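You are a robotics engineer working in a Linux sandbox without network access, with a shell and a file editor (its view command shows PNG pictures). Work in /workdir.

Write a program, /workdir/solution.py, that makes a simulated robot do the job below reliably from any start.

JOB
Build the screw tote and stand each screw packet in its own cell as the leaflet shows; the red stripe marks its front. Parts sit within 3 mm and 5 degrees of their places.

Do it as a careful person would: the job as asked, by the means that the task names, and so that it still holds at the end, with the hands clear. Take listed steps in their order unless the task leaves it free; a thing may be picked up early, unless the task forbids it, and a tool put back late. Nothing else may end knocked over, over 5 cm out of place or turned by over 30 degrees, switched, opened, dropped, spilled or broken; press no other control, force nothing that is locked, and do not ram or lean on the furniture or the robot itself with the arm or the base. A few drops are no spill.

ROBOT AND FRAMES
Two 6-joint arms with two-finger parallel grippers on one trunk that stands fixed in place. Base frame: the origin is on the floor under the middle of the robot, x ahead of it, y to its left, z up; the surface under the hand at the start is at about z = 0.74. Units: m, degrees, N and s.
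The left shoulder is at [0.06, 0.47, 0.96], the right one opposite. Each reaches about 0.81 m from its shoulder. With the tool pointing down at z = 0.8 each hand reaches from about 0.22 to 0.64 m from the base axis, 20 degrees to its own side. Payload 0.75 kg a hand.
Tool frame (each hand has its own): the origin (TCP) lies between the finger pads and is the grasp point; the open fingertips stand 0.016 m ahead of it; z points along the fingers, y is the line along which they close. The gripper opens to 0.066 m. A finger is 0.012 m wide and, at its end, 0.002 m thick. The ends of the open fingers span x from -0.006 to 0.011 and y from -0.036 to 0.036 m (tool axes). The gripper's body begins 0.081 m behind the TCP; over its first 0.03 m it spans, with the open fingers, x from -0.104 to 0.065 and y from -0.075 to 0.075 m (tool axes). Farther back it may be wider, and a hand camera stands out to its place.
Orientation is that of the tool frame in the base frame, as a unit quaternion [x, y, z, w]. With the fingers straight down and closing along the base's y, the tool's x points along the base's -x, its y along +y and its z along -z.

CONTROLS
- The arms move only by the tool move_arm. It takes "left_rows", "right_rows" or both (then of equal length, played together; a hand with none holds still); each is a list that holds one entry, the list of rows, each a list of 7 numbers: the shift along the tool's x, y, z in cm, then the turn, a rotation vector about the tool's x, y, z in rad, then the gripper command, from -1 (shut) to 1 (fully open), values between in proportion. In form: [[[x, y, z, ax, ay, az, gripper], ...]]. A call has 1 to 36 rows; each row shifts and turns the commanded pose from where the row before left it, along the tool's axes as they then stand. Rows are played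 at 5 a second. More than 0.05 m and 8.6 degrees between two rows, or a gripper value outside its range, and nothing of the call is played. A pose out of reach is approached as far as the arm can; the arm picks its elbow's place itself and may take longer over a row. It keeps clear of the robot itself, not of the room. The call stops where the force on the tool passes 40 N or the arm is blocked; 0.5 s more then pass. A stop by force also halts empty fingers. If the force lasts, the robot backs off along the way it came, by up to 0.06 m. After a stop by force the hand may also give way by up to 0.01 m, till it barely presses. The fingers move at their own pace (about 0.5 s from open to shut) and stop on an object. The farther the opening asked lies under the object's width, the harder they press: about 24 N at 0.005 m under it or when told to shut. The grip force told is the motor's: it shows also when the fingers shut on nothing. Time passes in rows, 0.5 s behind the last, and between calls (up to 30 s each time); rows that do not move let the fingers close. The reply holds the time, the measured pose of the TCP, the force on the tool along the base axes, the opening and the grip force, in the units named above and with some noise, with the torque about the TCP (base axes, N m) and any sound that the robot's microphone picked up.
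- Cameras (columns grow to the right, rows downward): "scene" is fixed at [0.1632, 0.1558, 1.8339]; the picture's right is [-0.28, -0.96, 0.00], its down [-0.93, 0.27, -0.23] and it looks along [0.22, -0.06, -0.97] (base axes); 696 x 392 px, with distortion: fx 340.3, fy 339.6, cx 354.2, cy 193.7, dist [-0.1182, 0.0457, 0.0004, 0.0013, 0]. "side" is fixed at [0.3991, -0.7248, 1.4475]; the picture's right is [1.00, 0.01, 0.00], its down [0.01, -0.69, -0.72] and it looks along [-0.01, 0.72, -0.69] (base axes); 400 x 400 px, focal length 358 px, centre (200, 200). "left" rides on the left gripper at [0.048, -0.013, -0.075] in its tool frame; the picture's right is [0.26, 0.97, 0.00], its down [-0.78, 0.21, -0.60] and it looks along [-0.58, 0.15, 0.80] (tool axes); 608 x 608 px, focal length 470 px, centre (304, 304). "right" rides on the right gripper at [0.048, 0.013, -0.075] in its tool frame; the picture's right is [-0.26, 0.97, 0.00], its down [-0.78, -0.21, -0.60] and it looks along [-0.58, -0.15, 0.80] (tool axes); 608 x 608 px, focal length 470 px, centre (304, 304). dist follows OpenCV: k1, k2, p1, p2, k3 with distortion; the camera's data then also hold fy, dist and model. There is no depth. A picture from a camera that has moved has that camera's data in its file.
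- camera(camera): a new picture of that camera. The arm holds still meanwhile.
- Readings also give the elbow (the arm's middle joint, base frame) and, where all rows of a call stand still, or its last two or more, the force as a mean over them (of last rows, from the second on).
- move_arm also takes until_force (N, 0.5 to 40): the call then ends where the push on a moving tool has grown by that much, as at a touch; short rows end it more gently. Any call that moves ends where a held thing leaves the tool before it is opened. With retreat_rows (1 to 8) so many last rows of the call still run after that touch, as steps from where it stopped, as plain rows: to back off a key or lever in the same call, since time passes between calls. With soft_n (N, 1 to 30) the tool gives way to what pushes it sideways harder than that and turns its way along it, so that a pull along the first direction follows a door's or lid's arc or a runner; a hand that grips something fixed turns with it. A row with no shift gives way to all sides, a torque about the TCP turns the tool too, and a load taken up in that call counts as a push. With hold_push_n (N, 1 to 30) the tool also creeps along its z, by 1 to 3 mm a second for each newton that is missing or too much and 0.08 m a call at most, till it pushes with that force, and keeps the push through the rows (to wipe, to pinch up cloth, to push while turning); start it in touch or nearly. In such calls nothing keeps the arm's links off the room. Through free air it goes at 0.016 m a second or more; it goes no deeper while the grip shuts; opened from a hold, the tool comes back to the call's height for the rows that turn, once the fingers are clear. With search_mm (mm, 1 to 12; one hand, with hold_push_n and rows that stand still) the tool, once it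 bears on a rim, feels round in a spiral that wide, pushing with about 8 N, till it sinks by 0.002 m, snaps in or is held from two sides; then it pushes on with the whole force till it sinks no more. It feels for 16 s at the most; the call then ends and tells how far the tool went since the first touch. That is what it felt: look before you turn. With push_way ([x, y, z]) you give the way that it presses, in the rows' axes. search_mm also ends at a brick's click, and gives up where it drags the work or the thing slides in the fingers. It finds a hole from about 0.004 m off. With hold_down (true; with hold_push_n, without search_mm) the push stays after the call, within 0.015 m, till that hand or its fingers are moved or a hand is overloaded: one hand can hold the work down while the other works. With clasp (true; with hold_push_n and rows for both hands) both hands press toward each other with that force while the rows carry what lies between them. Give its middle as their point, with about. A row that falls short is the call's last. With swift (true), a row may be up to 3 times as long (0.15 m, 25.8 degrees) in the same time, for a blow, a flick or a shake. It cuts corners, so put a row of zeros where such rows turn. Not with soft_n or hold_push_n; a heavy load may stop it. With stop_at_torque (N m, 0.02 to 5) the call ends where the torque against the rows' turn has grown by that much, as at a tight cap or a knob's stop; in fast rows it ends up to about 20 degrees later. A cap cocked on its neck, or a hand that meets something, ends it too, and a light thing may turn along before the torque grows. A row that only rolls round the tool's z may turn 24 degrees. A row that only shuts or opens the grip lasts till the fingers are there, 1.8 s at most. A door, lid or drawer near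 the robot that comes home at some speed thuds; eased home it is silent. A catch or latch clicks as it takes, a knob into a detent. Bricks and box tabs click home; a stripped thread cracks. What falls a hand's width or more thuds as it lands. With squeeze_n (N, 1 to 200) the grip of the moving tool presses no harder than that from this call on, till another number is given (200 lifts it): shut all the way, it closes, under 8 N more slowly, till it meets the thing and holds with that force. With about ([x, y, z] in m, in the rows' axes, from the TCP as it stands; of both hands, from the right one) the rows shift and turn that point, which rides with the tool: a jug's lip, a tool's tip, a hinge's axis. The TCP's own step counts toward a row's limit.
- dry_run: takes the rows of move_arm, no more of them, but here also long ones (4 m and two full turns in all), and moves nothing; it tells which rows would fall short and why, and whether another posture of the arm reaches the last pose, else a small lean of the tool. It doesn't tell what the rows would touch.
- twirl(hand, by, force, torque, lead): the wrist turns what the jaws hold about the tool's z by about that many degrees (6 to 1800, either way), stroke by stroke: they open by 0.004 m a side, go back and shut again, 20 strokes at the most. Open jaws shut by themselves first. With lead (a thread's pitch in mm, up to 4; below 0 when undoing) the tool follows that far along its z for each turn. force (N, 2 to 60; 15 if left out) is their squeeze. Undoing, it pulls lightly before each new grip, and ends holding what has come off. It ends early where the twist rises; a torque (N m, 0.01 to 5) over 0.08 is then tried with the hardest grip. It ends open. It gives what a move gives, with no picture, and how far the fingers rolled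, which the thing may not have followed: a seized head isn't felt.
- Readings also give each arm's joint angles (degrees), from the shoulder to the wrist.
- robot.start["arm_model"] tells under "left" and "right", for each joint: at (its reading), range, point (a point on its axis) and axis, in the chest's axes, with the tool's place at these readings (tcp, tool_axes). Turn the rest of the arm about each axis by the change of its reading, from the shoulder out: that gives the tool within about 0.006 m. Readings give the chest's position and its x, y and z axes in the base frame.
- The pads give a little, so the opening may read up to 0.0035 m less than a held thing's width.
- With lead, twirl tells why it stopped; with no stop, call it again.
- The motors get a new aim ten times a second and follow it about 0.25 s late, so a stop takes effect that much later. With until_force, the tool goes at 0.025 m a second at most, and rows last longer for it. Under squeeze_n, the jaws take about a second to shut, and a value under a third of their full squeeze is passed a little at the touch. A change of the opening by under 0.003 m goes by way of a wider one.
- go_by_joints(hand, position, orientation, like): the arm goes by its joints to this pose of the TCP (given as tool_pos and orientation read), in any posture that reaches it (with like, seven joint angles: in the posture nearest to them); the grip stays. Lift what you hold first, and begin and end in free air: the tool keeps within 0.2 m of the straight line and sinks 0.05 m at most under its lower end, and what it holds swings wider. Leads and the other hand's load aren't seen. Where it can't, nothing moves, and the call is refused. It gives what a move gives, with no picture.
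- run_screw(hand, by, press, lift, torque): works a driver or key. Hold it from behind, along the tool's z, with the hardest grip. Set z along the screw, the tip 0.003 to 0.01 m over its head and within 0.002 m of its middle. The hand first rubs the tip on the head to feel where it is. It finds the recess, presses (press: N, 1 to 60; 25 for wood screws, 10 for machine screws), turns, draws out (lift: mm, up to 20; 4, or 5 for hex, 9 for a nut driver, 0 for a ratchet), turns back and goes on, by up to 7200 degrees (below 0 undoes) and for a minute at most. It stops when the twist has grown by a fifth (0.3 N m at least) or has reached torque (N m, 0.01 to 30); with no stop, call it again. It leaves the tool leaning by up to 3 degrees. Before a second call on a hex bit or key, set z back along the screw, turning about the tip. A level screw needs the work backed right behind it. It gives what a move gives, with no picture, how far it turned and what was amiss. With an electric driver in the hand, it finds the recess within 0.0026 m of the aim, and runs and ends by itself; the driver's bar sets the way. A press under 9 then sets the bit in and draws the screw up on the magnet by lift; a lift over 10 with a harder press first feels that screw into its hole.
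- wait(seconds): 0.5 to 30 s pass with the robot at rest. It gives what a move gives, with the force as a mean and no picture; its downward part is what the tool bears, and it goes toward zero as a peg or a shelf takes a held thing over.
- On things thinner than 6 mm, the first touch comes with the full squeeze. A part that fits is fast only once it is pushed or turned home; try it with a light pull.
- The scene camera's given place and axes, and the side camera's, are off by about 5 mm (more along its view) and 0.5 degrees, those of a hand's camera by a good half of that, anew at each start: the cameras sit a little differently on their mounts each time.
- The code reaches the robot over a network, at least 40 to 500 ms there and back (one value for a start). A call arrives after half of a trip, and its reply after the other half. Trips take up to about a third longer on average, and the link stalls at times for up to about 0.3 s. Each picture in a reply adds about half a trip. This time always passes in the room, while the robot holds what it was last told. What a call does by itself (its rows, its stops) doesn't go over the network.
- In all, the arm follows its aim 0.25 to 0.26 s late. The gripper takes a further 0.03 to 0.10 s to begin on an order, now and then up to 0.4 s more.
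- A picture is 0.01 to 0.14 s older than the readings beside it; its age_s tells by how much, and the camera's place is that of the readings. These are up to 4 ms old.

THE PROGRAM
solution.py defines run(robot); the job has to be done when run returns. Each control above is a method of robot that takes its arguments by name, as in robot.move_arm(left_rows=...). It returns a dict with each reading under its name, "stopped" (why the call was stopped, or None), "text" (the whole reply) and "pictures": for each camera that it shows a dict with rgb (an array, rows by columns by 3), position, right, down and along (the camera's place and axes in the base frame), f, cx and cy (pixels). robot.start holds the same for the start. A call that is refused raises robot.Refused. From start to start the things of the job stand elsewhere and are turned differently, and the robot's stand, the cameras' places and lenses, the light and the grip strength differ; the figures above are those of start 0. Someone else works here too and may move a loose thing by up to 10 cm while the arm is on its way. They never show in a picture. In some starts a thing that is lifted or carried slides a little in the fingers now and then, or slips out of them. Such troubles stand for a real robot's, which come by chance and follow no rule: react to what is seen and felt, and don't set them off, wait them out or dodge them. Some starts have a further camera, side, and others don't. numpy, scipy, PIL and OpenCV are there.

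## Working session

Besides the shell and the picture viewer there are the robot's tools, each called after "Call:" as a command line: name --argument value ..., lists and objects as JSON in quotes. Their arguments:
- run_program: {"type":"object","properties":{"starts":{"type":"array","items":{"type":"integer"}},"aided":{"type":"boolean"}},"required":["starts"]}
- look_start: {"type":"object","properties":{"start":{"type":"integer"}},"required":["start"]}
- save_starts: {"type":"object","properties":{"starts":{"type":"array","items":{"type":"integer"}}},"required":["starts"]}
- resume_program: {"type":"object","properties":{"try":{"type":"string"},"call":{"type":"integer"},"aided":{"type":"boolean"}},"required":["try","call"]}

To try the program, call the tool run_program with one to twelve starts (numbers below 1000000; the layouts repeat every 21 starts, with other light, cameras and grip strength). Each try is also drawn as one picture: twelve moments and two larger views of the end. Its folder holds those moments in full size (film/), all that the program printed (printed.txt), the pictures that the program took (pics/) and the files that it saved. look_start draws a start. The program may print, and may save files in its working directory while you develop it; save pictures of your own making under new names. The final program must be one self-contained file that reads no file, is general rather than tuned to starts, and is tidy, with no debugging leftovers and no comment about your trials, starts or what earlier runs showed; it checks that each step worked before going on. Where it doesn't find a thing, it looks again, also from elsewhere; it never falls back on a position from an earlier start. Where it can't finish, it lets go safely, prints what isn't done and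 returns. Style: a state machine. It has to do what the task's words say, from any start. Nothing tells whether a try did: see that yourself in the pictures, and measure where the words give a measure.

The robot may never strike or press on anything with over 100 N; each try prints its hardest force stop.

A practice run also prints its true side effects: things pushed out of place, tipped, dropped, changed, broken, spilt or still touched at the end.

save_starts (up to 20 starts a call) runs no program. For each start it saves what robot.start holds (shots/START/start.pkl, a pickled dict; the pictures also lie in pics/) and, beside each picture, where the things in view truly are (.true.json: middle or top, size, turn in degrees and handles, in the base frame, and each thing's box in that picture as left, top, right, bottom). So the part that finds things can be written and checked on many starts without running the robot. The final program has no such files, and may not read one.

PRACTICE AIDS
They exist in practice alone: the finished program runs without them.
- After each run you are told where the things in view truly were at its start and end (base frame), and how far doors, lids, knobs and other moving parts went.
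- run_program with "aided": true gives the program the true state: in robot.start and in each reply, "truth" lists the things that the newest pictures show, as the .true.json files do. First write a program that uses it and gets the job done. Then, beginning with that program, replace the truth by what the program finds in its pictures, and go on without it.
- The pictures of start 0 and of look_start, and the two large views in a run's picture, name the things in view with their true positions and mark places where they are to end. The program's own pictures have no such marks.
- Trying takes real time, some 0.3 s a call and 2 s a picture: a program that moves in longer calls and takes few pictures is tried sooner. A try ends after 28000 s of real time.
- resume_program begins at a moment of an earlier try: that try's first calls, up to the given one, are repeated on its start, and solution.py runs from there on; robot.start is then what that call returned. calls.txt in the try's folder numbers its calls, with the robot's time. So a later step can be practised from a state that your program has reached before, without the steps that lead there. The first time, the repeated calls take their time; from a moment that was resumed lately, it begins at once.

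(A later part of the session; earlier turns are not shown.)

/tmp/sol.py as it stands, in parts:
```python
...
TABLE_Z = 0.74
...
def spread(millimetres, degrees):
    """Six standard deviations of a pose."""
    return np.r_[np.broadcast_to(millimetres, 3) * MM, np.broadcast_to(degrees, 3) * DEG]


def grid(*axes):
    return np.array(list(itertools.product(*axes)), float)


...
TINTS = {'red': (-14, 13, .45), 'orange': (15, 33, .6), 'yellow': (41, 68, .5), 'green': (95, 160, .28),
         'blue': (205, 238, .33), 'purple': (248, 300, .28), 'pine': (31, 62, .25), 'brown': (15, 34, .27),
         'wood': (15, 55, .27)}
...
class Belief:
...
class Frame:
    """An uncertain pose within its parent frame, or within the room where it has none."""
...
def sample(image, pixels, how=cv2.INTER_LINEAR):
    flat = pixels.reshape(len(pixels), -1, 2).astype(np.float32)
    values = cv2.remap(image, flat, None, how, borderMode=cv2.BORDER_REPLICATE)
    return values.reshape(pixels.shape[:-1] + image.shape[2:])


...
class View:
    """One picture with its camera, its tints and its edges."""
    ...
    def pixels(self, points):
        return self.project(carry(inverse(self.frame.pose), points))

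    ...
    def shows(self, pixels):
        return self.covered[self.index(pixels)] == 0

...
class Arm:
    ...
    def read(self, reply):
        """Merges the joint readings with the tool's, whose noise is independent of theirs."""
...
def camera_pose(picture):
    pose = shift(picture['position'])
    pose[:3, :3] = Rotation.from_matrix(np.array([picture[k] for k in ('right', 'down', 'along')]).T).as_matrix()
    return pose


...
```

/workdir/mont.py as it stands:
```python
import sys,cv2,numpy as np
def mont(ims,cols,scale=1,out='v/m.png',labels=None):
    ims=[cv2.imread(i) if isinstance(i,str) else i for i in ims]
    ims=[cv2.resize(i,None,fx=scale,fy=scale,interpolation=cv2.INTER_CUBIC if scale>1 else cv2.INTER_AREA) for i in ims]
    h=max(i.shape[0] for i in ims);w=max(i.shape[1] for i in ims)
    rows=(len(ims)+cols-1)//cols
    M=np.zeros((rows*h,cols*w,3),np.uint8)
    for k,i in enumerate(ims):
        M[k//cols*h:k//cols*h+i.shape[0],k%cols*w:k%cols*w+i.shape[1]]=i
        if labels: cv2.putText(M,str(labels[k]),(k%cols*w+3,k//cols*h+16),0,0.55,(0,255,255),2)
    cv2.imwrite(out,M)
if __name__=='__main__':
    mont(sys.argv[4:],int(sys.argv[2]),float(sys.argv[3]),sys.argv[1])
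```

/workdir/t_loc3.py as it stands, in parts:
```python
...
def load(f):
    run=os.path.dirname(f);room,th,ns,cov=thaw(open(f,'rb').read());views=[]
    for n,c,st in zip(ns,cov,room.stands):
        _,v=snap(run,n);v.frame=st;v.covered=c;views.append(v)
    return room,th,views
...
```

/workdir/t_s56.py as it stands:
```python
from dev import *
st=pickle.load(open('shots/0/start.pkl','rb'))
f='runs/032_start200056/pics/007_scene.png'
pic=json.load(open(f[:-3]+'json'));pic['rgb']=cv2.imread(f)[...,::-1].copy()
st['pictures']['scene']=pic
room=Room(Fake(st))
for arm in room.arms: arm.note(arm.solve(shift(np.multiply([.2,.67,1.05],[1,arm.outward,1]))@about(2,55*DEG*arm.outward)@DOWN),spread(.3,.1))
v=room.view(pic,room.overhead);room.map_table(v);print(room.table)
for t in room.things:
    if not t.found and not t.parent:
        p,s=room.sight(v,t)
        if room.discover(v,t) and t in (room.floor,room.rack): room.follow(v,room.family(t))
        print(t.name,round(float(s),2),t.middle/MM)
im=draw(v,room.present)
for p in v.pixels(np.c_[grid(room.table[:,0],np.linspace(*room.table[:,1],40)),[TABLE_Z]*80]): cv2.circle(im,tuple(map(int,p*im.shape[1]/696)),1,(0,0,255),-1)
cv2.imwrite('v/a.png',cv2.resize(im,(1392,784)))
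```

View /workdir/v/a.png

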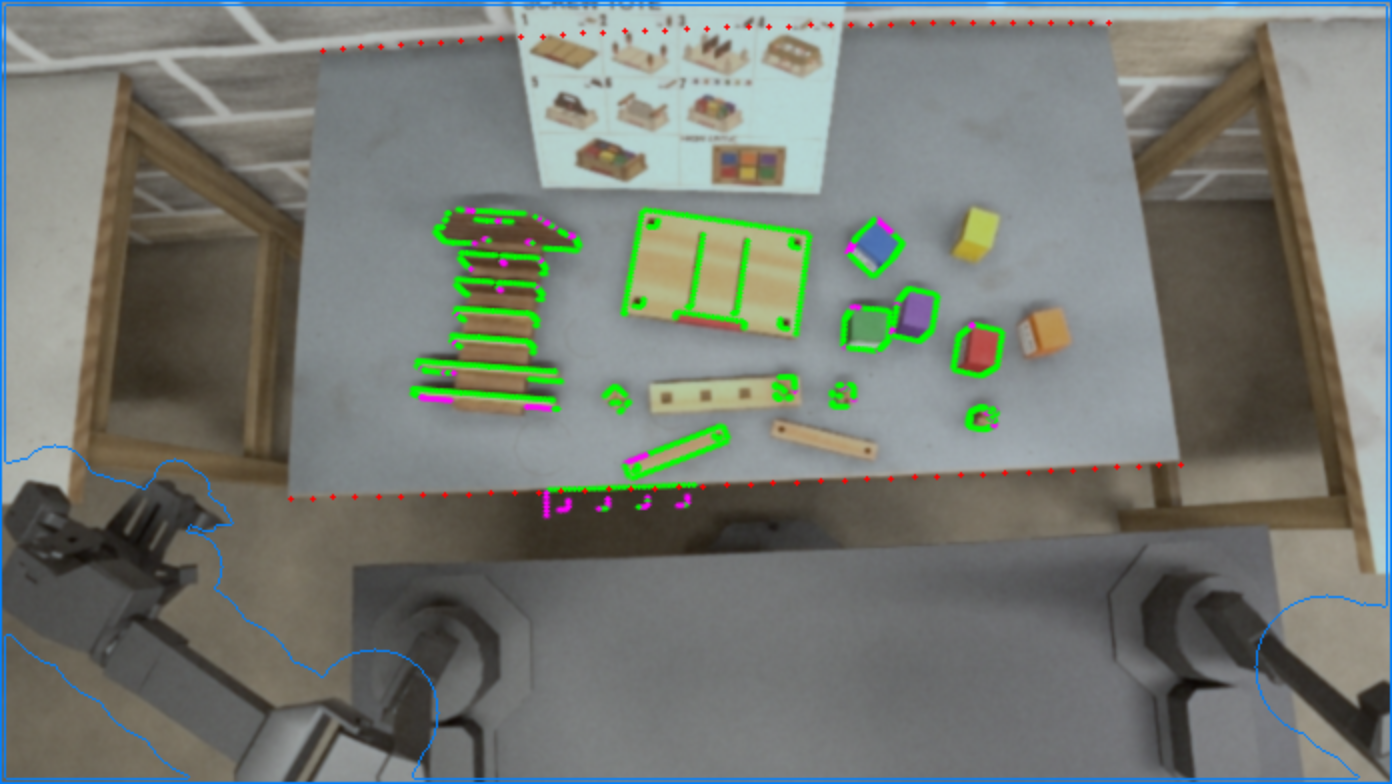

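```bash
cd /workdir && export OMP_NUM_THREADS=1 OPENBLAS_NUM_THREADS=1 && sed -n 14,88p src/d_vision.py; sed -n 146,153p src/d_vision.py; sed -n 184,213p src/d_vision.py; cat >> t_s56.py <<'EOF'
for n,(x,y) in dict(holder=(686,398),rail=(825,440),rail1=(678,452),orange=(1050,330),yellow=(980,225),floor=(670,260),table=(560,300),table2=(1000,280),leaflet=(700,170),red=(985,345),green=(868,328)).items():
    x//=2;y//=2;print(n,v.raw[y,x],v.image[y,x],v.hue[y,x],v.saturation[y,x] if hasattr(v,'saturation') else '')
EOF
python3 t_s56.py | tail -11
```

```text
def some(count, most):
    return np.unique(np.linspace(0, count - 1, min(count, most)).astype(int))


def anneal(guesses, rate, shake, blurs, count):
    """Random search: rates the guesses ever more sharply and breeds new ones from the best."""
    for blur in blurs[:-1]:
        best = guesses[np.argsort(-rate(guesses, blur))[:count // 25]]
        guesses = np.concatenate([best, shake(np.repeat(best, 24, 0), blur)])
    scores = rate(guesses, blurs[-1])
    return guesses[scores.argmax()], scores.max()


class View:
    """One picture with its camera, its tints and its edges."""

    def __init__(self, picture, frame):
        self.frame = frame
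        self.focal = np.array([picture['f'], picture.get('fy', picture['f'])])
        self.centre = np.array([picture['cx'], picture['cy']]) - .5
        self.distortion = picture.get('dist')
        self.raw = cv2.GaussianBlur(np.asarray(picture['rgb'], np.float32), (0, 0), .7)
        self.limit = np.array(self.raw.shape[1::-1]) - 1
        self.covered = np.pad(np.zeros(self.limit[::-1] - 5, np.uint8), 3, constant_values=1)

    def cover(self, points, margin, mask=None):
        """Marks the outline of these points as hidden."""
        local = carry(inverse(self.frame.pose), points)
        if local[:, 2].max() > .01:
            local[:, 2] = np.maximum(local[:, 2], .004)
            hull = cv2.convexHull(self.project(local).round().astype(np.int32))
            mask = self.covered if mask is None else mask
            cv2.fillConvexPoly(mask, hull, 1)
            cv2.polylines(mask, [hull], True, 1, max(1, 2 * margin))

    def cover_balls(self, centres, radii):
        local = carry(inverse(self.frame.pose), centres)
        for point, radius in zip(local, radii):
            if point[2] > .4 * norm(point):
                size = self.focal[0] * radius * norm(point) / point[2] ** 2
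                cv2.circle(self.covered, self.project(point).round().astype(int), int(size) + 2, 1, -1)

    def balance(self, table_points):
        """Scales the colours so that the table, which shows at these points, gets its usual grey."""
        pixels = self.pixels(table_points)
        pixels = pixels[self.shows(pixels)]
        colours = sample(self.raw, pixels) if len(pixels) > 30 else self.raw[::8, ::8].reshape(-1, 3)
        grey = colours[np.ptp(colours, axis=1) <= .3 * colours.max(1)]
        table = np.median(grey, 0) if len(grey) > 10 else np.array([120, 128, 131])
        self.image = (self.raw * [.47, .5, .515] / np.maximum(table, 10)).astype(np.float32)
        hue, self.saturation, self.value = cv2.split(cv2.cvtColor(self.image, cv2.COLOR_RGB2HSV))
        self.hue = (hue + 30) % 360 - 30
        self.tints = np.array([(self.hue > low) & (self.hue < high) & (self.saturation > least) & (self.value > .07)
                               for low, high, least in TINTS.values()])

    def tint(self, name):
        return self.tints[list(TINTS).index(name)]

    def edge_distance(self):
        """For each direction, how far each pixel is from an edge that runs that way."""
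        image = np.sqrt(self.image)
        along_x, along_y = cv2.Sobel(image, -1, 1, 0), cv2.Sobel(image, -1, 0, 1)
        strongest = (along_x ** 2 + along_y ** 2).argmax(2)[..., None]
        along_x, along_y = (np.take_along_axis(g, strongest, 2)[..., 0] * 1000 for g in (along_x, along_y))
        least = max(45, 3.2 * np.median(np.hypot(along_x, along_y)[::4, ::4]))
        edges = cv2.Canny(along_x.astype(np.int16), along_y.astype(np.int16), least, 1.8 * least, L2gradient=True) > 0
        direction = np.arctan2(along_y[edges], along_x[edges]) * DIRECTIONS / math.pi
        fields = []
        for i in range(DIRECTIONS):
            blank = np.ones(edges.shape, np.uint8)
            blank[edges] = np.abs((direction - i + DIRECTIONS / 2) % DIRECTIONS - DIRECTIONS / 2) > .9
            fields.append(cv2.distanceTransform(blank, cv2.DIST_L2, 3))
        return np.minimum(fields, 1000)

    def painted(self, thing, others):
        """The share of a thing that should show, and the share of that which has its tint."""
        points = carry(thing.pose, thing.shape.paint)
        pixels = self.pixels(points)
        shown = self.shows(pixels) & ~others.hide(self.frame.pose[:3, 3], points)
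        right = self.tints[(thing.shape.paint_tint, *self.index(pixels))]
        return shown.mean(), right[shown].sum() / max(shown.sum(), 1)

    def veil(self, solids):
        """The depth at which each pixel meets the solids or the table."""
        camera, size = self.frame.pose, (self.limit + 1) // 4
        points = self.ground(grid(range(size[1]), range(size[0]))[:, ::-1] * 4 + 1.5, TABLE_Z - .005)
        depth = carry(inverse(camera), points)[:, 2] * solids.free_share(camera[:3, 3], points)
        depth = cv2.erode(depth.reshape(size[::-1]), np.ones((3, 3)))
        return np.where(self.covered, -np.inf, cv2.resize(depth, self.limit + 1, interpolation=cv2.INTER_NEAREST))

    def fill(self, shape, poses, veil):
        """How well the tints suit a shape at each of the poses. What lies behind the veil tells nothing."""
        dabs = some(len(shape.paint), 70)
        points = carry(inverse(self.frame.pose) @ poses, shape.paint[dabs])
        at = self.index(self.project(points))
        return np.where(points[..., 2] > veil[at], .35, self.tints[(shape.paint_tint[dabs], *at)]).mean(1)

    def match(self, shape, poses, veil, blur):
        """How well the edges and the tints suit a shape at each of the poses."""
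        points, normals, faces, side = self.outline(shape, poses, some(len(shape.edges), 170))
        pixels, weight = self.project(points), faces * (.5 + .5 * np.abs(side))
        near = np.where(points[..., 2] > veil[self.index(pixels)], .3, self.nearness(pixels, normals, blur))
        return dot(near, weight) / (weight.sum(1) + 1e-9) * self.fill(shape, poses, veil)

    def search(self, shape, guesses, taken, count=750):
        """The best level pose of a shape near any of the guesses, and its score. Taken pixels tell nothing."""
        pixel = np.median(norm(guesses[:, :3, 3] - self.frame.pose[:3, 3], axis=1)) / self.focal[0]
        veil = np.where(self.covered | taken, -np.inf, np.inf)
        return anneal(guesses, lambda poses, blur: self.match(shape, poses, veil, blur),
                      lambda poses, blur: shape.shaken(poses, blur * pixel * np.array([1, 1, 0, 0, 0, 1])),
                      np.geomspace(max(2.5, .14 * shape.size / pixel), 1.2, 5), count)

holder [253.22 207.01 128.92] [0.66 0.68 0.47] 65.87044 0.29744673
rail [251.26 164.23 100.99] [0.65 0.54 0.37] 35.30223 0.42873484
rail1 [254.93 169.69 107.66] [0.66 0.55 0.4 ] 35.776817 0.39978987
orange [254.01 149.8   62.88] [0.66 0.49 0.23] 36.21309 0.64815205
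yellow [254.65 224.97  75.57] [0.66 0.73 0.28] 69.81245 0.62104195
floor [254.16 175.55 100.82] [0.66 0.57 0.37] 42.153275 0.4362011
table [174.34 147.2  133.37] [0.45 0.48 0.49] 196.13148 0.08025549
table2 [190.66 158.95 141.48] [0.49 0.52 0.52] 184.7248 0.051847555
leaflet [253.46 243.33 212.4 ] [0.66 0.79 0.78] 174.68942 0.17323728
red [254.88  69.41  57.68] [0.66 0.23 0.21] 1.8968296 0.6783411
green [110.35 163.82  82.89] [0.29 0.53 0.3 ] 124.6543 0.46534452
```

```bash
cd /workdir && sed -n 1,12p src/d_vision.py; sed -n 154,183p src/d_vision.py; sed -n 215,321p src/d_vision.py; grep -n "\.hue\|\.saturation\|\.value\b\|\.tint(\|\.tints\|\.image" solution.py | cut -c1-150
```

```text
# ---------------------------------------------------------------------------------------------
# Pictures
# ---------------------------------------------------------------------------------------------

DIRECTIONS = 8


def sample(image, pixels, how=cv2.INTER_LINEAR):
    flat = pixels.reshape(len(pixels), -1, 2).astype(np.float32)
    values = cv2.remap(image, flat, None, how, borderMode=cv2.BORDER_REPLICATE)
    return values.reshape(pixels.shape[:-1] + image.shape[2:])

    def groove(self, pose, solids):
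        """Above zero if a groove shows on the +x face of a post at this pose, below zero if none does."""
        eye = self.frame.pose[:3, 3]
        sight = unit(carry(inverse(pose), eye) - [.011, 0, .03])
        total = 0
        for rims, along, weight in ((grid([11], (-3.5, 3.5), range(5, 42, 4)), Z, 2.5 * sight[0] - .3),
                                    (grid((7.7, 8.6, 9.5), (-3.5, 3.5), [POST_TOP]), X, min(sight[2] - .4, .5))):
            points = carry(pose, rims * MM)
            pixels = self.pixels(points)
            normals = unit(self.pixels(points + rotate(pose, along) * MM) - pixels)[:, ::-1] * [1, -1]
            distance, found = self.trace(pixels, normals, 2, .035)
            shown = self.shows(pixels) & ~solids.hide(eye, points)
            total += np.clip(weight, 0, 1) * np.mean(shown * ((found & (np.abs(distance) < 1.2)) - .35))
        return 2 * total

    def trace(self, pixels, normals, reach, least=.017):
        """How far along each normal the nearest clear edge lies, and whether there is one."""
        steps = np.arange(-reach - 1, reach + 1.1, .5)
        line = pixels[:, None] + steps[:, None] * normals[:, None]
        sideways = (normals[:, ::-1] * [1, -1])[:, None]
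        profile = sum(sample(self.image, line + k * sideways, cv2.INTER_CUBIC) for k in (-1.2, 0, 1.2)) / 3
        slope = norm(profile[:, 2:] - profile[:, :-2], axis=2)
        before, here, after = slope[:, :-2], slope[:, 1:-1], slope[:, 2:]
        contrast = here / (norm(profile[:, 2:-2], axis=2) + .25)
        peak = (here >= before) & (here >= after) & (contrast > least)
        merit = peak * np.sqrt(np.minimum(contrast, .12)) * np.exp(-(steps[2:-2] / reach) ** 2)
        best = np.arange(len(pixels)), merit.argmax(1)
        bend = np.minimum(before[best] - 2 * here[best] + after[best], -1e-9)
        return steps[2:-2][best[1]] + np.clip(.25 * (before[best] - after[best]) / bend, -.25, .25), peak[best]

class Fit:
    """Fits the edges of some things to one picture, within what the belief allows."""

    def __init__(self, view, things, scenery):
        self.view, self.things, self.belief = view, things, view.frame.belief
        self.scenery = [thing for thing in scenery if thing not in things]
        self.start = self.belief.mean.copy()
        jacobian = np.vstack([thing.relative_jacobian(view.frame) for thing in things])
        values, vectors = np.linalg.eigh(jacobian @ self.belief.cov @ jacobian.T)
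        sigmas = np.sqrt(np.maximum(values, 1e-12))
        self.root = (vectors * sigmas).reshape(len(things), 6, -1)
        self.gain = self.belief.cov @ jacobian.T @ vectors / sigmas
        self.state = np.zeros(len(values))      # in standard deviations
        self.cov = np.eye(len(values))
        self.count, self.quality = 0, 0.0
        try:
            if self.select() and self.capture():
                self.refine()
        finally:
            self.belief.mean = self.start.copy()

    def move_to(self, state):
        self.state = state
        self.belief.mean = self.start + self.gain @ state

    def select(self):
        solids = Solids.of(self.scenery + self.things)
        self.chosen = [self.view.visible(thing.shape, thing.pose, solids) for thing in self.things]
        self.count = sum(map(len, self.chosen))
        return self.count >= 10

    def flow(self, thing, root, points):
        """The pixels of points in the camera's axes, and how they move with the state."""
        local = inverse(self.view.frame.pose) @ thing.pose
        axes = local[:3, :3].T[:, None]
        moves = np.concatenate([axes + 0 * points, np.cross(axes, points - local[:3, 3])])
        pixels = self.view.project(points)
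        return pixels, np.moveaxis(self.view.project(points + 1e-5 * moves) - pixels, 0, -1) / 1e-5 @ root

    def edges(self):
        rows = []
        for number, (thing, root, chosen) in enumerate(zip(self.things, self.root, self.chosen)):
            points, normals, _, side = self.view.outline(thing.shape, thing.pose, chosen)
            segment = thing.shape.segment[chosen]
            rows.append((*self.flow(thing, root, points), normals, side, np.bincount(segment)[segment],
                         points[:, 2], np.full(len(chosen), number)))
        return map(np.concatenate, zip(*rows))

    def dabs(self):
        rows, camera, solids = [], self.view.frame.pose, Solids.of(self.scenery)
        for thing, root in zip(self.things, self.root):
            points = carry(thing.pose, thing.shape.paint)
            shown = self.view.shows(self.view.pixels(points)) & ~solids.hide(camera[:3, 3], points)
            rows.append((*self.flow(thing, root, carry(inverse(camera), points[shown])), thing.shape.paint_tint[shown]))
        return map(np.concatenate, zip(*rows))

    def capture(self):
        """Searches for the rough fit, where the doubt spans more than a few pixels."""
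        pixels, flow, normals = (a[some(len(a), 130)] for a in itertools.islice(self.edges(), 3))
        _, spans, ways = np.linalg.svd(np.einsum('ni,nik->nk', normals, flow) / math.sqrt(len(flow)), False)
        if spans[0] < 1.3:
            return True
        spans, ways = spans[:8], ways[:8]
        spots, spot_flow, tints = (a[some(len(a), 60)] for a in self.dabs())
        flow, spot_flow = flow @ ways.T, spot_flow @ ways.T

        def rate(states, blur):
            near = self.view.nearness(pixels + np.tensordot(states, flow, (1, 2)), normals, blur).mean(1)
            filled = self.view.tints[(tints, *self.view.index(spots + np.tensordot(states, spot_flow, (1, 2))))]
            return near + .5 * filled.sum(1) / (len(tints) + 3) - .004 * dot(states, states)

        def shake(states, blur):
            return states + RANDOM.normal(size=states.shape) * np.minimum(.5 * blur / (spans + 1e-9), .5)

        first = max(2.0, min(spans[0] / 3, 12))
        guesses = RANDOM.normal(size=(3000 if spans[0] > 5 else 750, len(spans))) * np.minimum(spans / first, 1.2)
        guesses[0] = 0
        best, _ = anneal(guesses, rate, shake, np.geomspace(first, 1.5, 3 + int(2.5 * math.log(first))), 750)
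        self.move_to(best @ ways)
        return self.select()

    def refine(self):
        for reach in (3.5, 2.5, 2, 2):
            pixels, flow, normals, side, peers, depth, owner = self.edges()
            distance, found = self.view.trace(pixels, normals, reach)
            swell = .25 * side[:, None] * (owner[:, None] == np.arange(len(self.things)))
            slopes = np.c_[np.einsum('ni,nik->nk', normals, flow), swell]
            state = np.r_[self.state, np.zeros(len(self.things))]
            wanted = distance + slopes @ state
            trust = found / (.4 ** 2 + peers * (.2 ** 2 + (.06 * MM * self.view.focal[0] / depth) ** 2))
            for scale in (reach / 2, reach / 3, reach / 4):
                weight = trust / (1 + ((wanted - slopes @ state) / scale) ** 2)
                cov = np.linalg.inv(np.eye(len(state)) + slopes.T * weight @ slopes)
                state = cov @ (slopes.T @ (weight * wanted))
            self.move_to(state[:len(self.state)])
        self.cov = cov[:len(self.state), :len(self.state)]
        good = found & (np.abs(wanted - slopes @ state) < np.maximum(.8, .25 * MM * self.view.focal[0] / depth))
        self.quality = good.mean()

    @property
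    def merit(self):
        return self.quality - .003 * self.state @ self.state

    def accept(self):
        self.belief.mean = self.start + self.gain @ self.state
        self.belief.cov -= self.gain @ (np.eye(len(self.cov)) - self.cov) @ self.gain.T
        self.belief.cov = (self.belief.cov + self.belief.cov.T) / 2
575:        self.image = (self.raw * [.47, .5, .515] / np.maximum(table, 10)).astype(np.float32)
576:        hue, self.saturation, self.value = cv2.split(cv2.cvtColor(self.image, cv2.COLOR_RGB2HSV))
577:        self.hue = (hue + 30) % 360 - 30
578:        self.tints = np.array([(self.hue > low) & (self.hue < high) & (self.saturation > least) & (self.value > .07)
582:        return self.tints[list(TINTS).index(name)]
587:        image = np.sqrt(self.image)
663:        right = self.tints[(thing.shape.paint_tint, *self.index(pixels))]
686:        profile = sum(sample(self.image, line + k * sideways, cv2.INTER_CUBIC) for k in (-1.2, 0, 1.2)) / 3
709:        return np.where(points[..., 2] > veil[at], .35, self.tints[(shape.paint_tint[dabs], *at)]).mean(1)
795:            filled = self.view.tints[(tints, *self.view.index(spots + np.tensordot(states, spot_flow, (1, 2))))]
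1233:            bright, dark = (np.clip(view.image[view.index(pixels)][..., 2], low, high) for pixels in (ahead, behind))
1281:        free = (view.tint(shape.tint) & ((taken | view.covered) == 0)).astype(np.uint8)
1398:                marks[i] = (1 - 2.0 * view.tint(thing.shape.tint)[at]).sum() / 25
2438:        mask = cv2.morphologyEx(view.tint(colour).astype(np.uint8), cv2.MORPH_OPEN, np.ones((4, 4), np.uint8))
2450:            stripe = view.tint('red')[view.index(grid((-.5, 0, .5), np.linspace(-3, -2.3, 8), [1]) @ lattice)]
2453:                rest = sorted(set(range(6)) - set(order), key=lambda i: view.hue[view.index(cells[i] @ lattice)])
2454:                orange, yellow = (view.hue[view.index(cells[i] @ lattice)] for i in rest)
```

Call:
save_starts --starts '[300000,300001,300002,300003,300004,300005,300006,300007,300008,300009,300010,300011,300012,300013,300014,300015,300016,300017,300018,300019]'

```text
shots/300000: start.pkl, pics/000_scene.true.json, pics/000_right.true.json, pics/000_left.true.json, pics/000_side.true.json
shots/300001: start.pkl, pics/000_scene.true.json, pics/000_right.true.json, pics/000_left.true.json, pics/000_side.true.json
shots/300002: start.pkl, pics/000_scene.true.json, pics/000_right.true.json, pics/000_left.true.json, pics/000_side.true.json
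shots/300003: start.pkl, pics/000_scene.true.json, pics/000_right.true.json, pics/000_left.true.json, pics/000_side.true.json
shots/300004: start.pkl, pics/000_scene.true.json, pics/000_right.true.json, pics/000_left.true.json, pics/000_side.true.json
shots/300005: start.pkl, pics/000_scene.true.json, pics/000_right.true.json, pics/000_left.true.json, pics/000_side.true.json
shots/300006: start.pkl, pics/000_scene.true.json, pics/000_right.true.json, pics/000_left.true.json, pics/000_side.true.json
shots/300007: start.pkl, pics/000_scene.true.json, pics/000_right.true.json, pics/000_left.true.json, pics/000_side.true.json
shots/300008: start.pkl, pics/000_scene.true.json, pics/000_right.true.json, pics/000_left.true.json, pics/000_side.true.json
shots/300009: start.pkl, pics/000_scene.true.json, pics/000_right.true.json, pics/000_left.true.json, pics/000_side.true.json
shots/300010: start.pkl, pics/000_scene.true.json, pics/000_right.true.json, pics/000_left.true.json, pics/000_side.true.json
shots/300011: start.pkl, pics/000_scene.true.json, pics/000_right.true.json, pics/000_left.true.json, pics/000_side.true.json
shots/300012: start.pkl, pics/000_scene.true.json, pics/000_right.true.json, pics/000_left.true.json, pics/000_side.true.json
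shots/300013: start.pkl, pics/000_scene.true.json, pics/000_right.true.json, pics/000_left.true.json, pics/000_side.true.json
shots/300014: start.pkl, pics/000_scene.true.json, pics/000_right.true.json, pics/000_left.true.json, pics/000_side.true.json
shots/300015: start.pkl, pics/000_scene.true.json, pics/000_right.true.json, pics/000_left.true.json, pics/000_side.true.json
shots/300016: start.pkl, pics/000_scene.true.json, pics/000_right.true.json, pics/000_left.true.json, pics/000_side.true.json
shots/300017: start.pkl, pics/000_scene.true.json, pics/000_right.true.json, pics/000_left.true.json, pics/000_side.true.json
shots/300018: start.pkl, pics/000_scene.true.json, pics/000_right.true.json, pics/000_left.true.json, pics/000_side.true.json
shots/300019: start.pkl, pics/000_scene.true.json, pics/000_right.true.json, pics/000_left.true.json, pics/000_side.true.json
```

```bash
cd /workdir && export OMP_NUM_THREADS=1 OPENBLAS_NUM_THREADS=1 && cat > t_clip.py <<'EOF'
import glob,cv2,numpy as np,os,pickle
rows=[]
for d in sorted(glob.glob('runs/02[5-9]_*')+glob.glob('runs/03*_*')):
    fs=sorted(glob.glob(d+'/pics/*.png'),key=lambda f:int(os.path.basename(f).split('_')[0]))
    for cam in('scene','left','right'):
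        f=[f for f in fs if cam in f and not os.path.basename(f).startswith('000')]
        if not f: continue
        im=cv2.GaussianBlur(cv2.imread(f[0]),(0,0),1).astype(float);col=(im.max(2)-im.min(2))>.3*im.max(2);col&=im.max(2)>120
        rows.append((round(float((im[...,2][col]>247).mean()),2),int(np.percentile(im[...,2][col],80)),f[0]))
rows.sort(reverse=True);pickle.dump(rows,open('/tmp/clip.pkl','wb'))
print(len(rows))
for r in rows[:22]: print(r)
print(sorted(rows,key=lambda r:r[1])[:3])
EOF
python3 t_clip.py
```

```text
287
(0.8, 255, 'runs/027_start100025/pics/011_left.png')
(0.72, 255, 'runs/025_start43/pics/011_left.png')
(0.72, 254, 'runs/032_start200039/pics/029_right.png')
(0.53, 254, 'runs/032_start200041/pics/011_left.png')
(0.52, 254, 'runs/028_start65/pics/028_right.png')
(0.51, 254, 'runs/025_start45/pics/029_right.png')
(0.37, 254, 'runs/030_start200010/pics/010_left.png')
(0.35, 254, 'runs/027_start100030/pics/011_left.png')
(0.34, 254, 'runs/029_start200004/pics/011_left.png')
(0.34, 253, 'runs/027_start100030/pics/029_right.png')
(0.29, 252, 'runs/032_start200036/pics/011_left.png')
(0.28, 253, 'runs/031_start200030/pics/011_left.png')
(0.25, 250, 'runs/030_start200024/pics/011_left.png')
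(0.24, 249, 'runs/032_start200039/pics/011_left.png')
(0.21, 248, 'runs/032_start200036/pics/029_right.png')
(0.17, 246, 'runs/026_start100021/pics/011_left.png')
(0.15, 245, 'runs/029_start200016/pics/028_right.png')
(0.12, 242, 'runs/026_start100018/pics/011_left.png')
(0.12, 241, 'runs/028_start61/pics/011_left.png')
(0.12, 240, 'runs/026_start100019/pics/007_scene.png')
(0.08, 236, 'runs/031_start200025/pics/029_right.png')
(0.07, 237, 'runs/032_start200056/pics/029_right.png')
[(0.0, 145, 'runs/032_start200046/pics/007_scene.png'), (0.0, 145, 'runs/025_start51/pics/007_scene.png'), (0.0, 146, 'runs/027_start100031/pics/006_scene.png')]
```

```bash
cd /workdir && export OMP_NUM_THREADS=1 OPENBLAS_NUM_THREADS=1 && cat > t_cast.py <<'EOF'
from dev import *
rows=[]
for d in sorted(glob.glob('runs/02[3-9]_*')+glob.glob('runs/03*_*')+glob.glob('shots/*')):
    for cam in('scene','left','right'):
        f=f'{d}/pics/000_{cam}.png'
        if not os.path.exists(f): continue
        pic=json.load(open(f[:-3]+'json'));pic['rgb']=cv2.imread(f)[...,::-1].copy()
        v=View(pic,Frame(Belief(),None,camera_pose(pic),spread(1,1)))
        p=v.pixels(grid(np.arange(.35,.7,.015),np.arange(-.4,.5,.015),[TABLE_Z]));p=p[v.shows(p)]
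        if len(p)<30: continue
        c=sample(v.raw,p);c=c[c.max(1)>60];r=np.log(c[:,0]/c[:,2].clip(1))
        k=np.abs(r-np.percentile(r,20))<.08;t=np.median(c[k],0)
        rows.append((round(float((t[0]-t[2])/t.max()),3),t.round().tolist(),f))
rows.sort();print(len(rows));pickle.dump(rows,open('/tmp/cast.pkl','wb'))
for r in rows[:6]+rows[-10:]: print(r)
print(np.percentile([r[0] for r in rows],[1,5,25,50,75,95,99]))
rows.sort(key=lambda r:r[1][0])
for r in rows[:3]+rows[-8:]: print(r)
EOF
python3 t_cast.py
```

```text
528
(-0.182, [102.0, 111.0, 124.0], 'shots/300002/pics/000_left.png')
(-0.18, [97.0, 111.0, 119.0], 'runs/030_start200037/pics/000_scene.png')
(-0.165, [111.0, 123.0, 133.0], 'shots/16/pics/000_right.png')
(-0.155, [105.0, 115.0, 124.0], 'shots/300002/pics/000_scene.png')
(-0.151, [97.0, 109.0, 114.0], 'shots/300019/pics/000_scene.png')
(-0.15, [80.0, 90.0, 95.0], 'runs/030_start200037/pics/000_left.png')
(0.148, [149.0, 138.0, 127.0], 'runs/031_start200026/pics/000_scene.png')
(0.151, [145.0, 135.0, 123.0], 'runs/024_start45/pics/000_right.png')
(0.151, [145.0, 135.0, 123.0], 'runs/025_start45/pics/000_right.png')
(0.155, [119.0, 109.0, 100.0], 'runs/026_start100020/pics/000_scene.png')
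(0.16, [96.0, 87.0, 80.0], 'shots/105/pics/000_left.png')
(0.162, [110.0, 99.0, 92.0], 'shots/123/pics/000_scene.png')
(0.174, [109.0, 101.0, 90.0], 'runs/026_start100023/pics/000_left.png')
(0.23, [116.0, 101.0, 89.0], 'runs/024_start45/pics/000_left.png')
(0.23, [116.0, 101.0, 89.0], 'runs/025_start45/pics/000_left.png')
(0.238, [161.0, 136.0, 123.0], 'runs/032_start200056/pics/000_scene.png')
[-0.15 -0.12 -0.04  0.    0.05  0.11  0.16]
(-0.025, [61.0, 63.0, 63.0], 'shots/18/pics/000_scene.png')
(-0.05, [78.0, 82.0, 82.0], 'runs/024_start49/pics/000_right.png')
(-0.05, [78.0, 82.0, 82.0], 'runs/025_start49/pics/000_right.png')
(-0.005, [150.0, 152.0, 151.0], 'runs/025_start43/pics/000_left.png')
(0.049, [151.0, 149.0, 144.0], 'runs/026_start100013/pics/000_right.png')
(-0.072, [154.0, 168.0, 166.0], 'runs/028_start65/pics/000_right.png')
(0.06, [154.0, 150.0, 144.0], 'shots/122/pics/000_left.png')
(-0.061, [157.0, 166.0, 167.0], 'runs/032_start200041/pics/000_left.png')
(0.101, [158.0, 151.0, 142.0], 'runs/023_start34/pics/000_scene.png')
(0.238, [161.0, 136.0, 123.0], 'runs/032_start200056/pics/000_scene.png')
(0.014, [175.0, 177.0, 172.0], 'runs/027_start100025/pics/000_left.png')
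```

```bash
cd /workdir && cat > scenes.py <<'EOF'
import glob,cv2,numpy as np,os,sys
fs=sorted(glob.glob(f'runs/{sys.argv[1]}/pics/*scene.png'),key=lambda f:int(os.path.basename(f).split('_')[0]))[1:]
print([os.path.basename(f)[:-10] for f in fs]);fs=fs[int(sys.argv[2]):int(sys.argv[3])]
T=[]
for f in fs:
    t=cv2.imread(f)[60:300,150:590].copy();cv2.putText(t,os.path.basename(f)[:-10],(3,15),0,.5,(255,0,0),2);T.append(t)
T+=[0*T[0]]*(-len(T)%3);cv2.imwrite('v/m.png',np.vstack([np.hstack(T[i:i+3]) for i in range(0,len(T),3)]))
EOF
python3 scenes.py 032_start200040 -15 99; tail -5 runs/032_start200040/printed.txt
```

```text
['007', '085', '109', '131', '149', '168', '184', '203', '208', '226', '245', '274', '299', '324', '366', '396', '440', '470', '501', '537', '584', '629', '669', '709', '732', '762', '785', '829', '870', '892', '923', '965', '985']
Setback: the fingers have not got the rail.
Setback: the green packet has moved.
Setback: the holder has moved.
The tote is built and filled.
```

View /workdir/v/m.png

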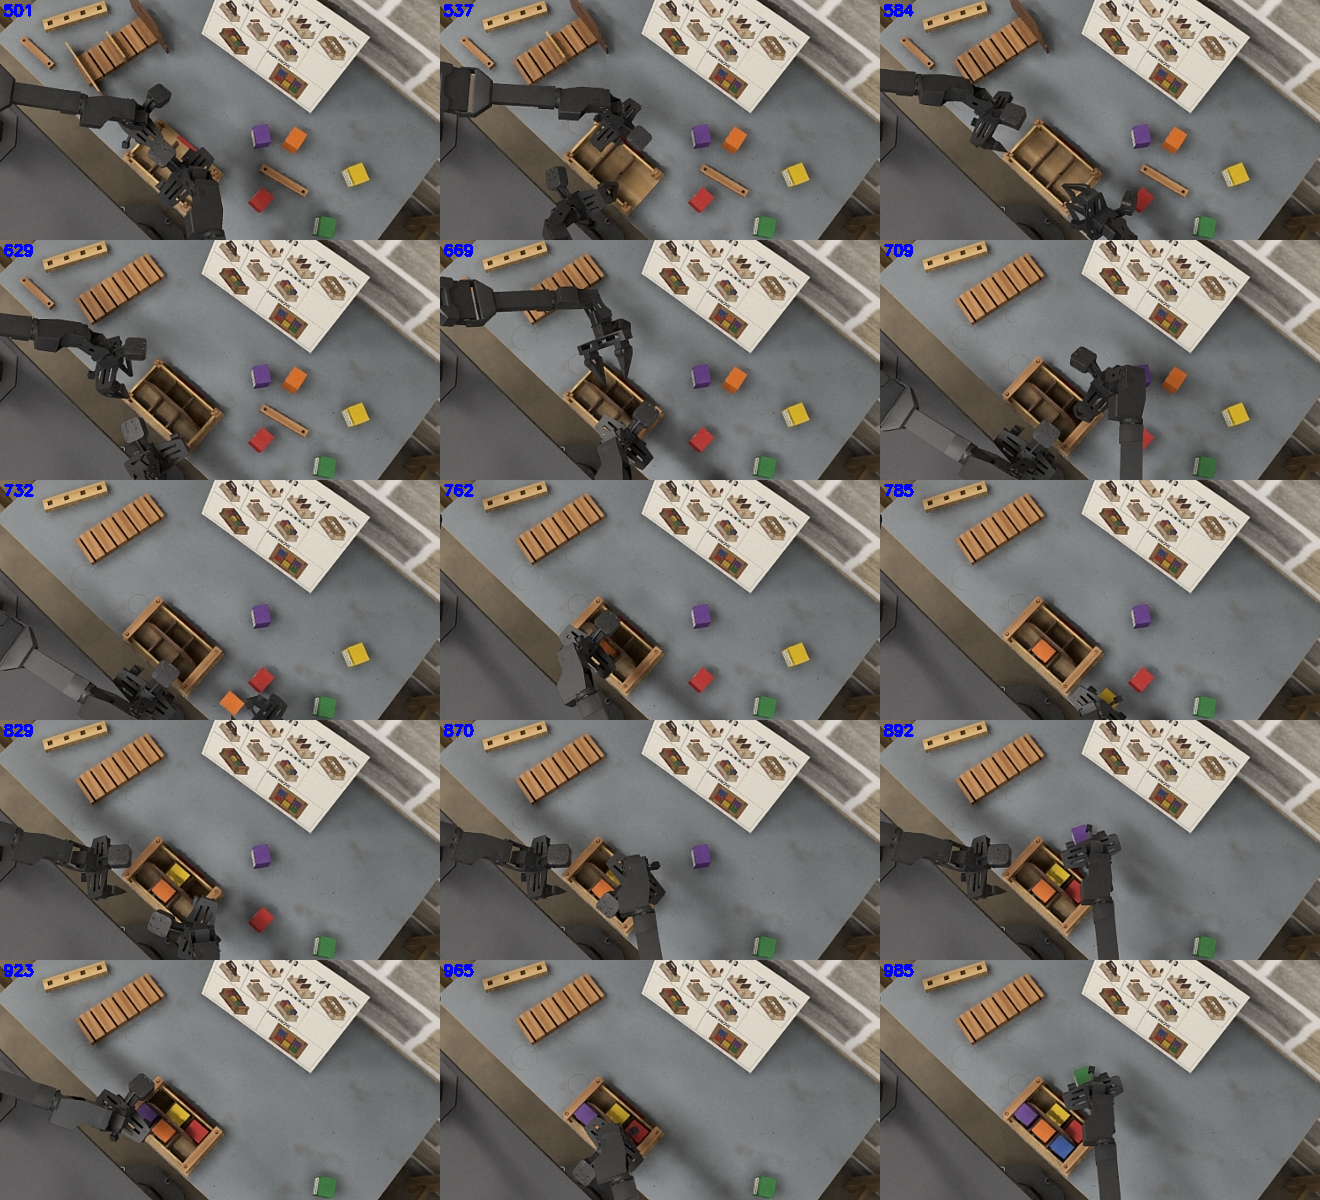

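```bash
cd /workdir && sed -i 's/\[60:300,150:590\]/[50:370,150:590]/' scenes.py && python3 scenes.py 032_start200040 0 9 >/dev/null; python3 mont.py v/a.png 6 0.36 $(ls runs/032_start200040/pics/*.png | awk -F/ '{print $NF" "$0}' | sort -n | awk '$1+0>84 && $1+0<215 {print $2}' | grep -v scene | head -24)
```

```text
(no output)
```

View /workdir/v/m.png

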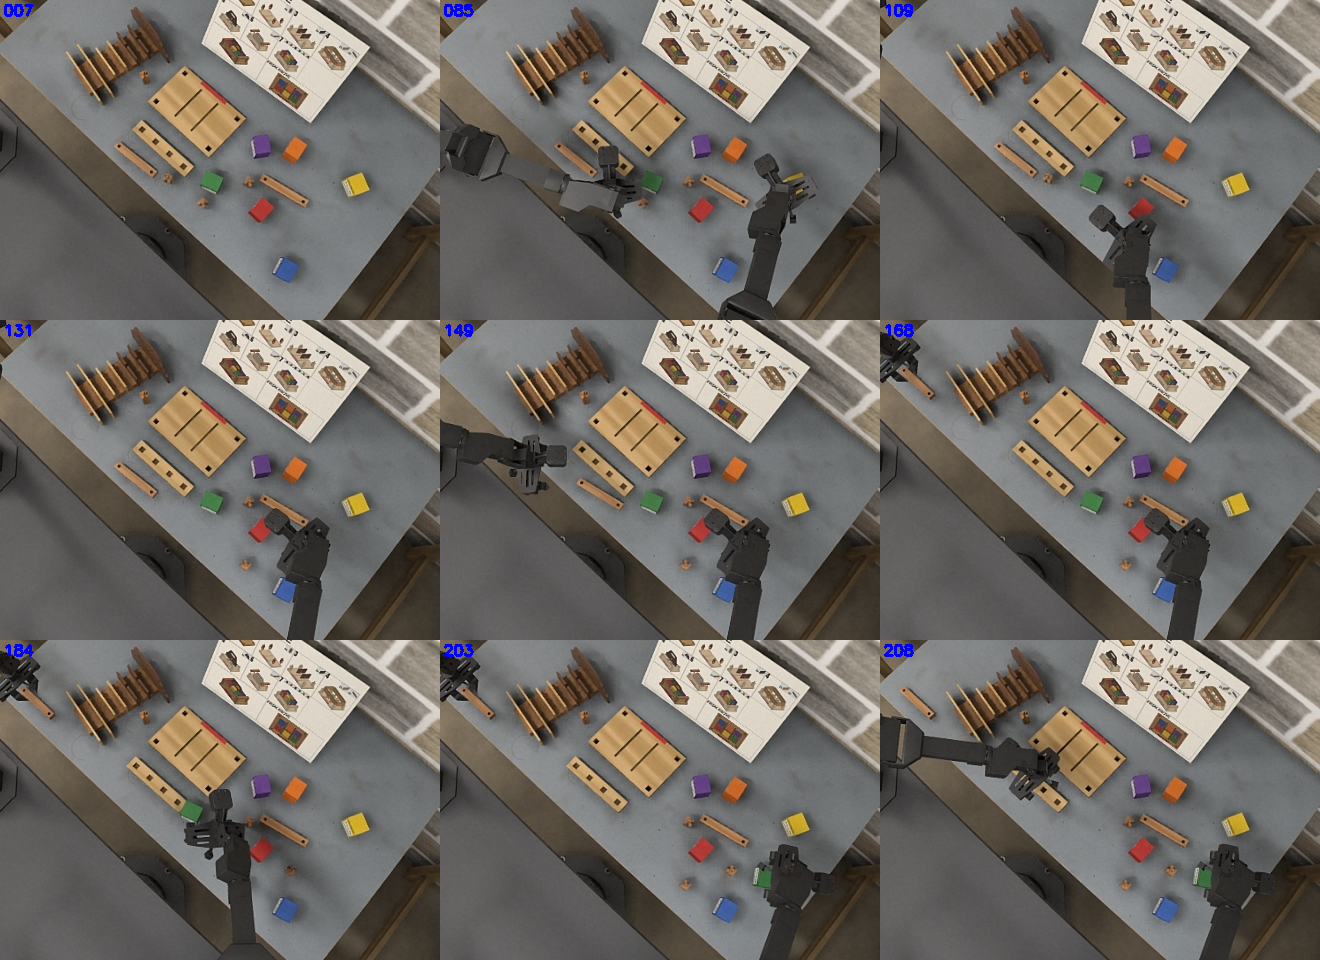

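```bash
cd /workdir && export OMP_NUM_THREADS=1 OPENBLAS_NUM_THREADS=1 && python3 - <<'EOF'
p='src/d_vision.py';s=open(p).read()
def rep(a,b):
    global s
    assert s.count(a)==1,(a,s.count(a));s=s.replace(a,b)
rep("""        hue, self.saturation, self.value = cv2.split(cv2.cvtColor(self.image, cv2.COLOR_RGB2HSV))
        self.hue = (hue + 30) % 360 - 30
        self.tints = np.array([(self.hue > low) & (self.hue < high) & (self.saturation > least) & (self.value > .07)
                               for low, high, least in TINTS.values()])
""","""        self.hue, self.tints = tints_of(self.image * np.where(self.raw > 247, BEYOND_CLIPPING, 1))
        self.tints |= tints_of(self.image)[1]
""")
rep("""DIRECTIONS = 8
""","""DIRECTIONS = 8
BEYOND_CLIPPING = (1.1, 1, 1)       # where a bright picture's red is at its limit, it may truly be stronger
""")
rep("""class View:
""","""def tints_of(image):
    \"\"\"The hue of each pixel, and for each material the pixels that may show it.\"\"\"
    hue, saturation, value = cv2.split(cv2.cvtColor(image.astype(np.float32), cv2.COLOR_RGB2HSV))
    hue = (hue + 30) % 360 - 30
    return hue, np.array([(hue > low) & (hue < high) & (saturation > least) & (value > .07)
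                          for low, high, least in TINTS.values()])


class View:
""")
open(p,'w').write(s)
EOF
python3 t_s56.py | head -17; cat t_leaf.py | head -30; cat t_stock.py; cat t_fall.py | head -30
```

```text
[[ 0.26 -0.56]
 [ 0.99  0.74]]
floor 0.76 [572.67 108.53 749.  ]
rack 0.62 [513.9  430.73 751.5 ]
holder 0.76 [390.29 108.25 750.  ]
red packet 0.75 [ 437.21 -253.69  773.  ]
orange packet 0.59 [ 459.33 -352.74  773.  ]
yellow packet 0.7 [ 611.1  -268.94  773.  ]
green packet 0.76 [473.18 -96.88 773.  ]
blue packet 0.68 [ 594.99 -116.45  773.  ]
purple packet 0.76 [ 493.29 -167.47  773.  ]
rail 0.83 [312.23 178.47 748.  ]
rail 0.76 [320.69 -32.01 748.  ]
post 0.87 [386.03 256.55 778.5 ]
post 0.71 [391.72  24.61 784.8 ]
post 0.69 [378.77 -58.12 778.5 ]
post 0.58 [ 339.22 -249.55  778.5 ]
from dev import *
ims=[]
for run in sorted(glob.glob('runs/029_*')+glob.glob('runs/030_*')):
    fs=sorted(glob.glob(run+'/v*.snap'));n=int(fs[0][-9:-5]);room,v=snap(run,n)
    r2=thaw(open(fs[3],'rb').read())[0];sh,po=r2.leaflet
    im=cv2.imread(sorted(glob.glob(run+'/pics/00[1-9]_scene.png'))[0])
    for c in carry(po,sh.corners).reshape(-1,8,3): cv2.polylines(im,[cv2.convexHull(v.pixels(c).astype(np.int32))],True,(0,0,255),1)
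    cv2.putText(im,run[-6:],(150,190),0,.5,(0,255,255));ims.append(im[:200,130:530])
    print(run[-6:],po[:2,3].round(3),round(heading(po)/DEG),r2.table[0].round(3))
cv2.imwrite('v/m.png',np.vstack([np.hstack(ims[i:i+4]) for i in range(0,24,4)]))
from dev import *
for run in sorted(glob.glob(f'runs/{sys.argv[1]}_*')):
    f=sorted(glob.glob(run+'/s*make_room.snap'))
    if not f: continue
    job=thaw(open(f[0],'rb').read());room=job.room;s=int(run.split('start')[1])%21;T={}
    for g in glob.glob(f'shots/{s}/pics/*.true.json'):
        for t in json.load(open(g))['things']:
            if 'centre' in t: T[tuple(t['centre'])]=t
    E=np.array([min((t.middle-c for t in room.present),key=norm) for c in T]).reshape(-1,3)*1000
    yaw=[round((heading(min(room.present,key=lambda t:norm(t.middle-c)).pose)/DEG-t['yaw']+180)%360-180) for c,t in T.items() if 'post' in t['name']]
    print(run[-2:],'bias',np.median(E,0).round(),'worst',norm(E-np.median(E,0),axis=1).max(initial=0).round(),'yaw',yaw,[int(t.facing_known) for t in room.small],''.join(x.shape.tint[0] for x in sorted(job.seats[13:],key=lambda x:(-x.local[1,3],x.local[0,3]))))
from t_dry import *
import re
rng=np.random.default_rng(int(sys.argv[1]));kinds=sys.argv[3:]
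C=[]
for d in sorted(glob.glob('runs/026_start1000[12]*')):
    for l in open(d+'/log.txt'):
        m=re.match(r'\[(\d+) \d+\] STATE pick (.*) real',l)
        if m and int(m[1])>200: C.append((d,int(m[1]),m[2]))
for it in range(int(sys.argv[2])):
    k=kinds[it%len(kinds)];c=[x for x in C if k in x[2]];d,n,name=c[rng.integers(len(c))]
    job=thaw(open(f'{d}/s{n:04d}_pick.snap','rb').read(),Fake(None));th=job.thing;room=job.room
    if th.seat or not job.floor_near: continue
    sol=room.solids([th]);a=th.middle
    for _ in range(500):
        spot=a+(room.floor.middle-a)*rng.uniform(0,.7)+rng.normal(size=3)*.04
        yaw=heading(th.pose)+rng.normal()*(.4 if th.shape in BOARDS else 5)
        p=th.shape.resting(about(2,yaw)@(lambda A:A if rng.random()<.5 else A.T)(th.shape.attitudes[rng.integers(1,len(th.shape.attitudes))]),spot)
        pts=carry(p,th.shape.edges[:,0])
        if sol.distance(pts).min()>.001 and room.inside_table(pts).min()>-.01: break
    th.reset(None,p,spread(.1,.1));job.state=job.choose
    job.verify=lambda:None;od=job.decide;job.decide=lambda:None if th.seat else od()
    Job.after_setback=lambda s:(L.append(f'\n  !!{sys.exc_info()[1]}'),N.update(sb=1),oa(s) if N['sb']<2 else None)[-1]
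    go(job,f'{d[-2:]}@{n} {(th.middle[:2]/MM).round()} {(yaw/DEG)%360:.0f} gap{sol.distance(pts).min()/MM:.0f}')
```

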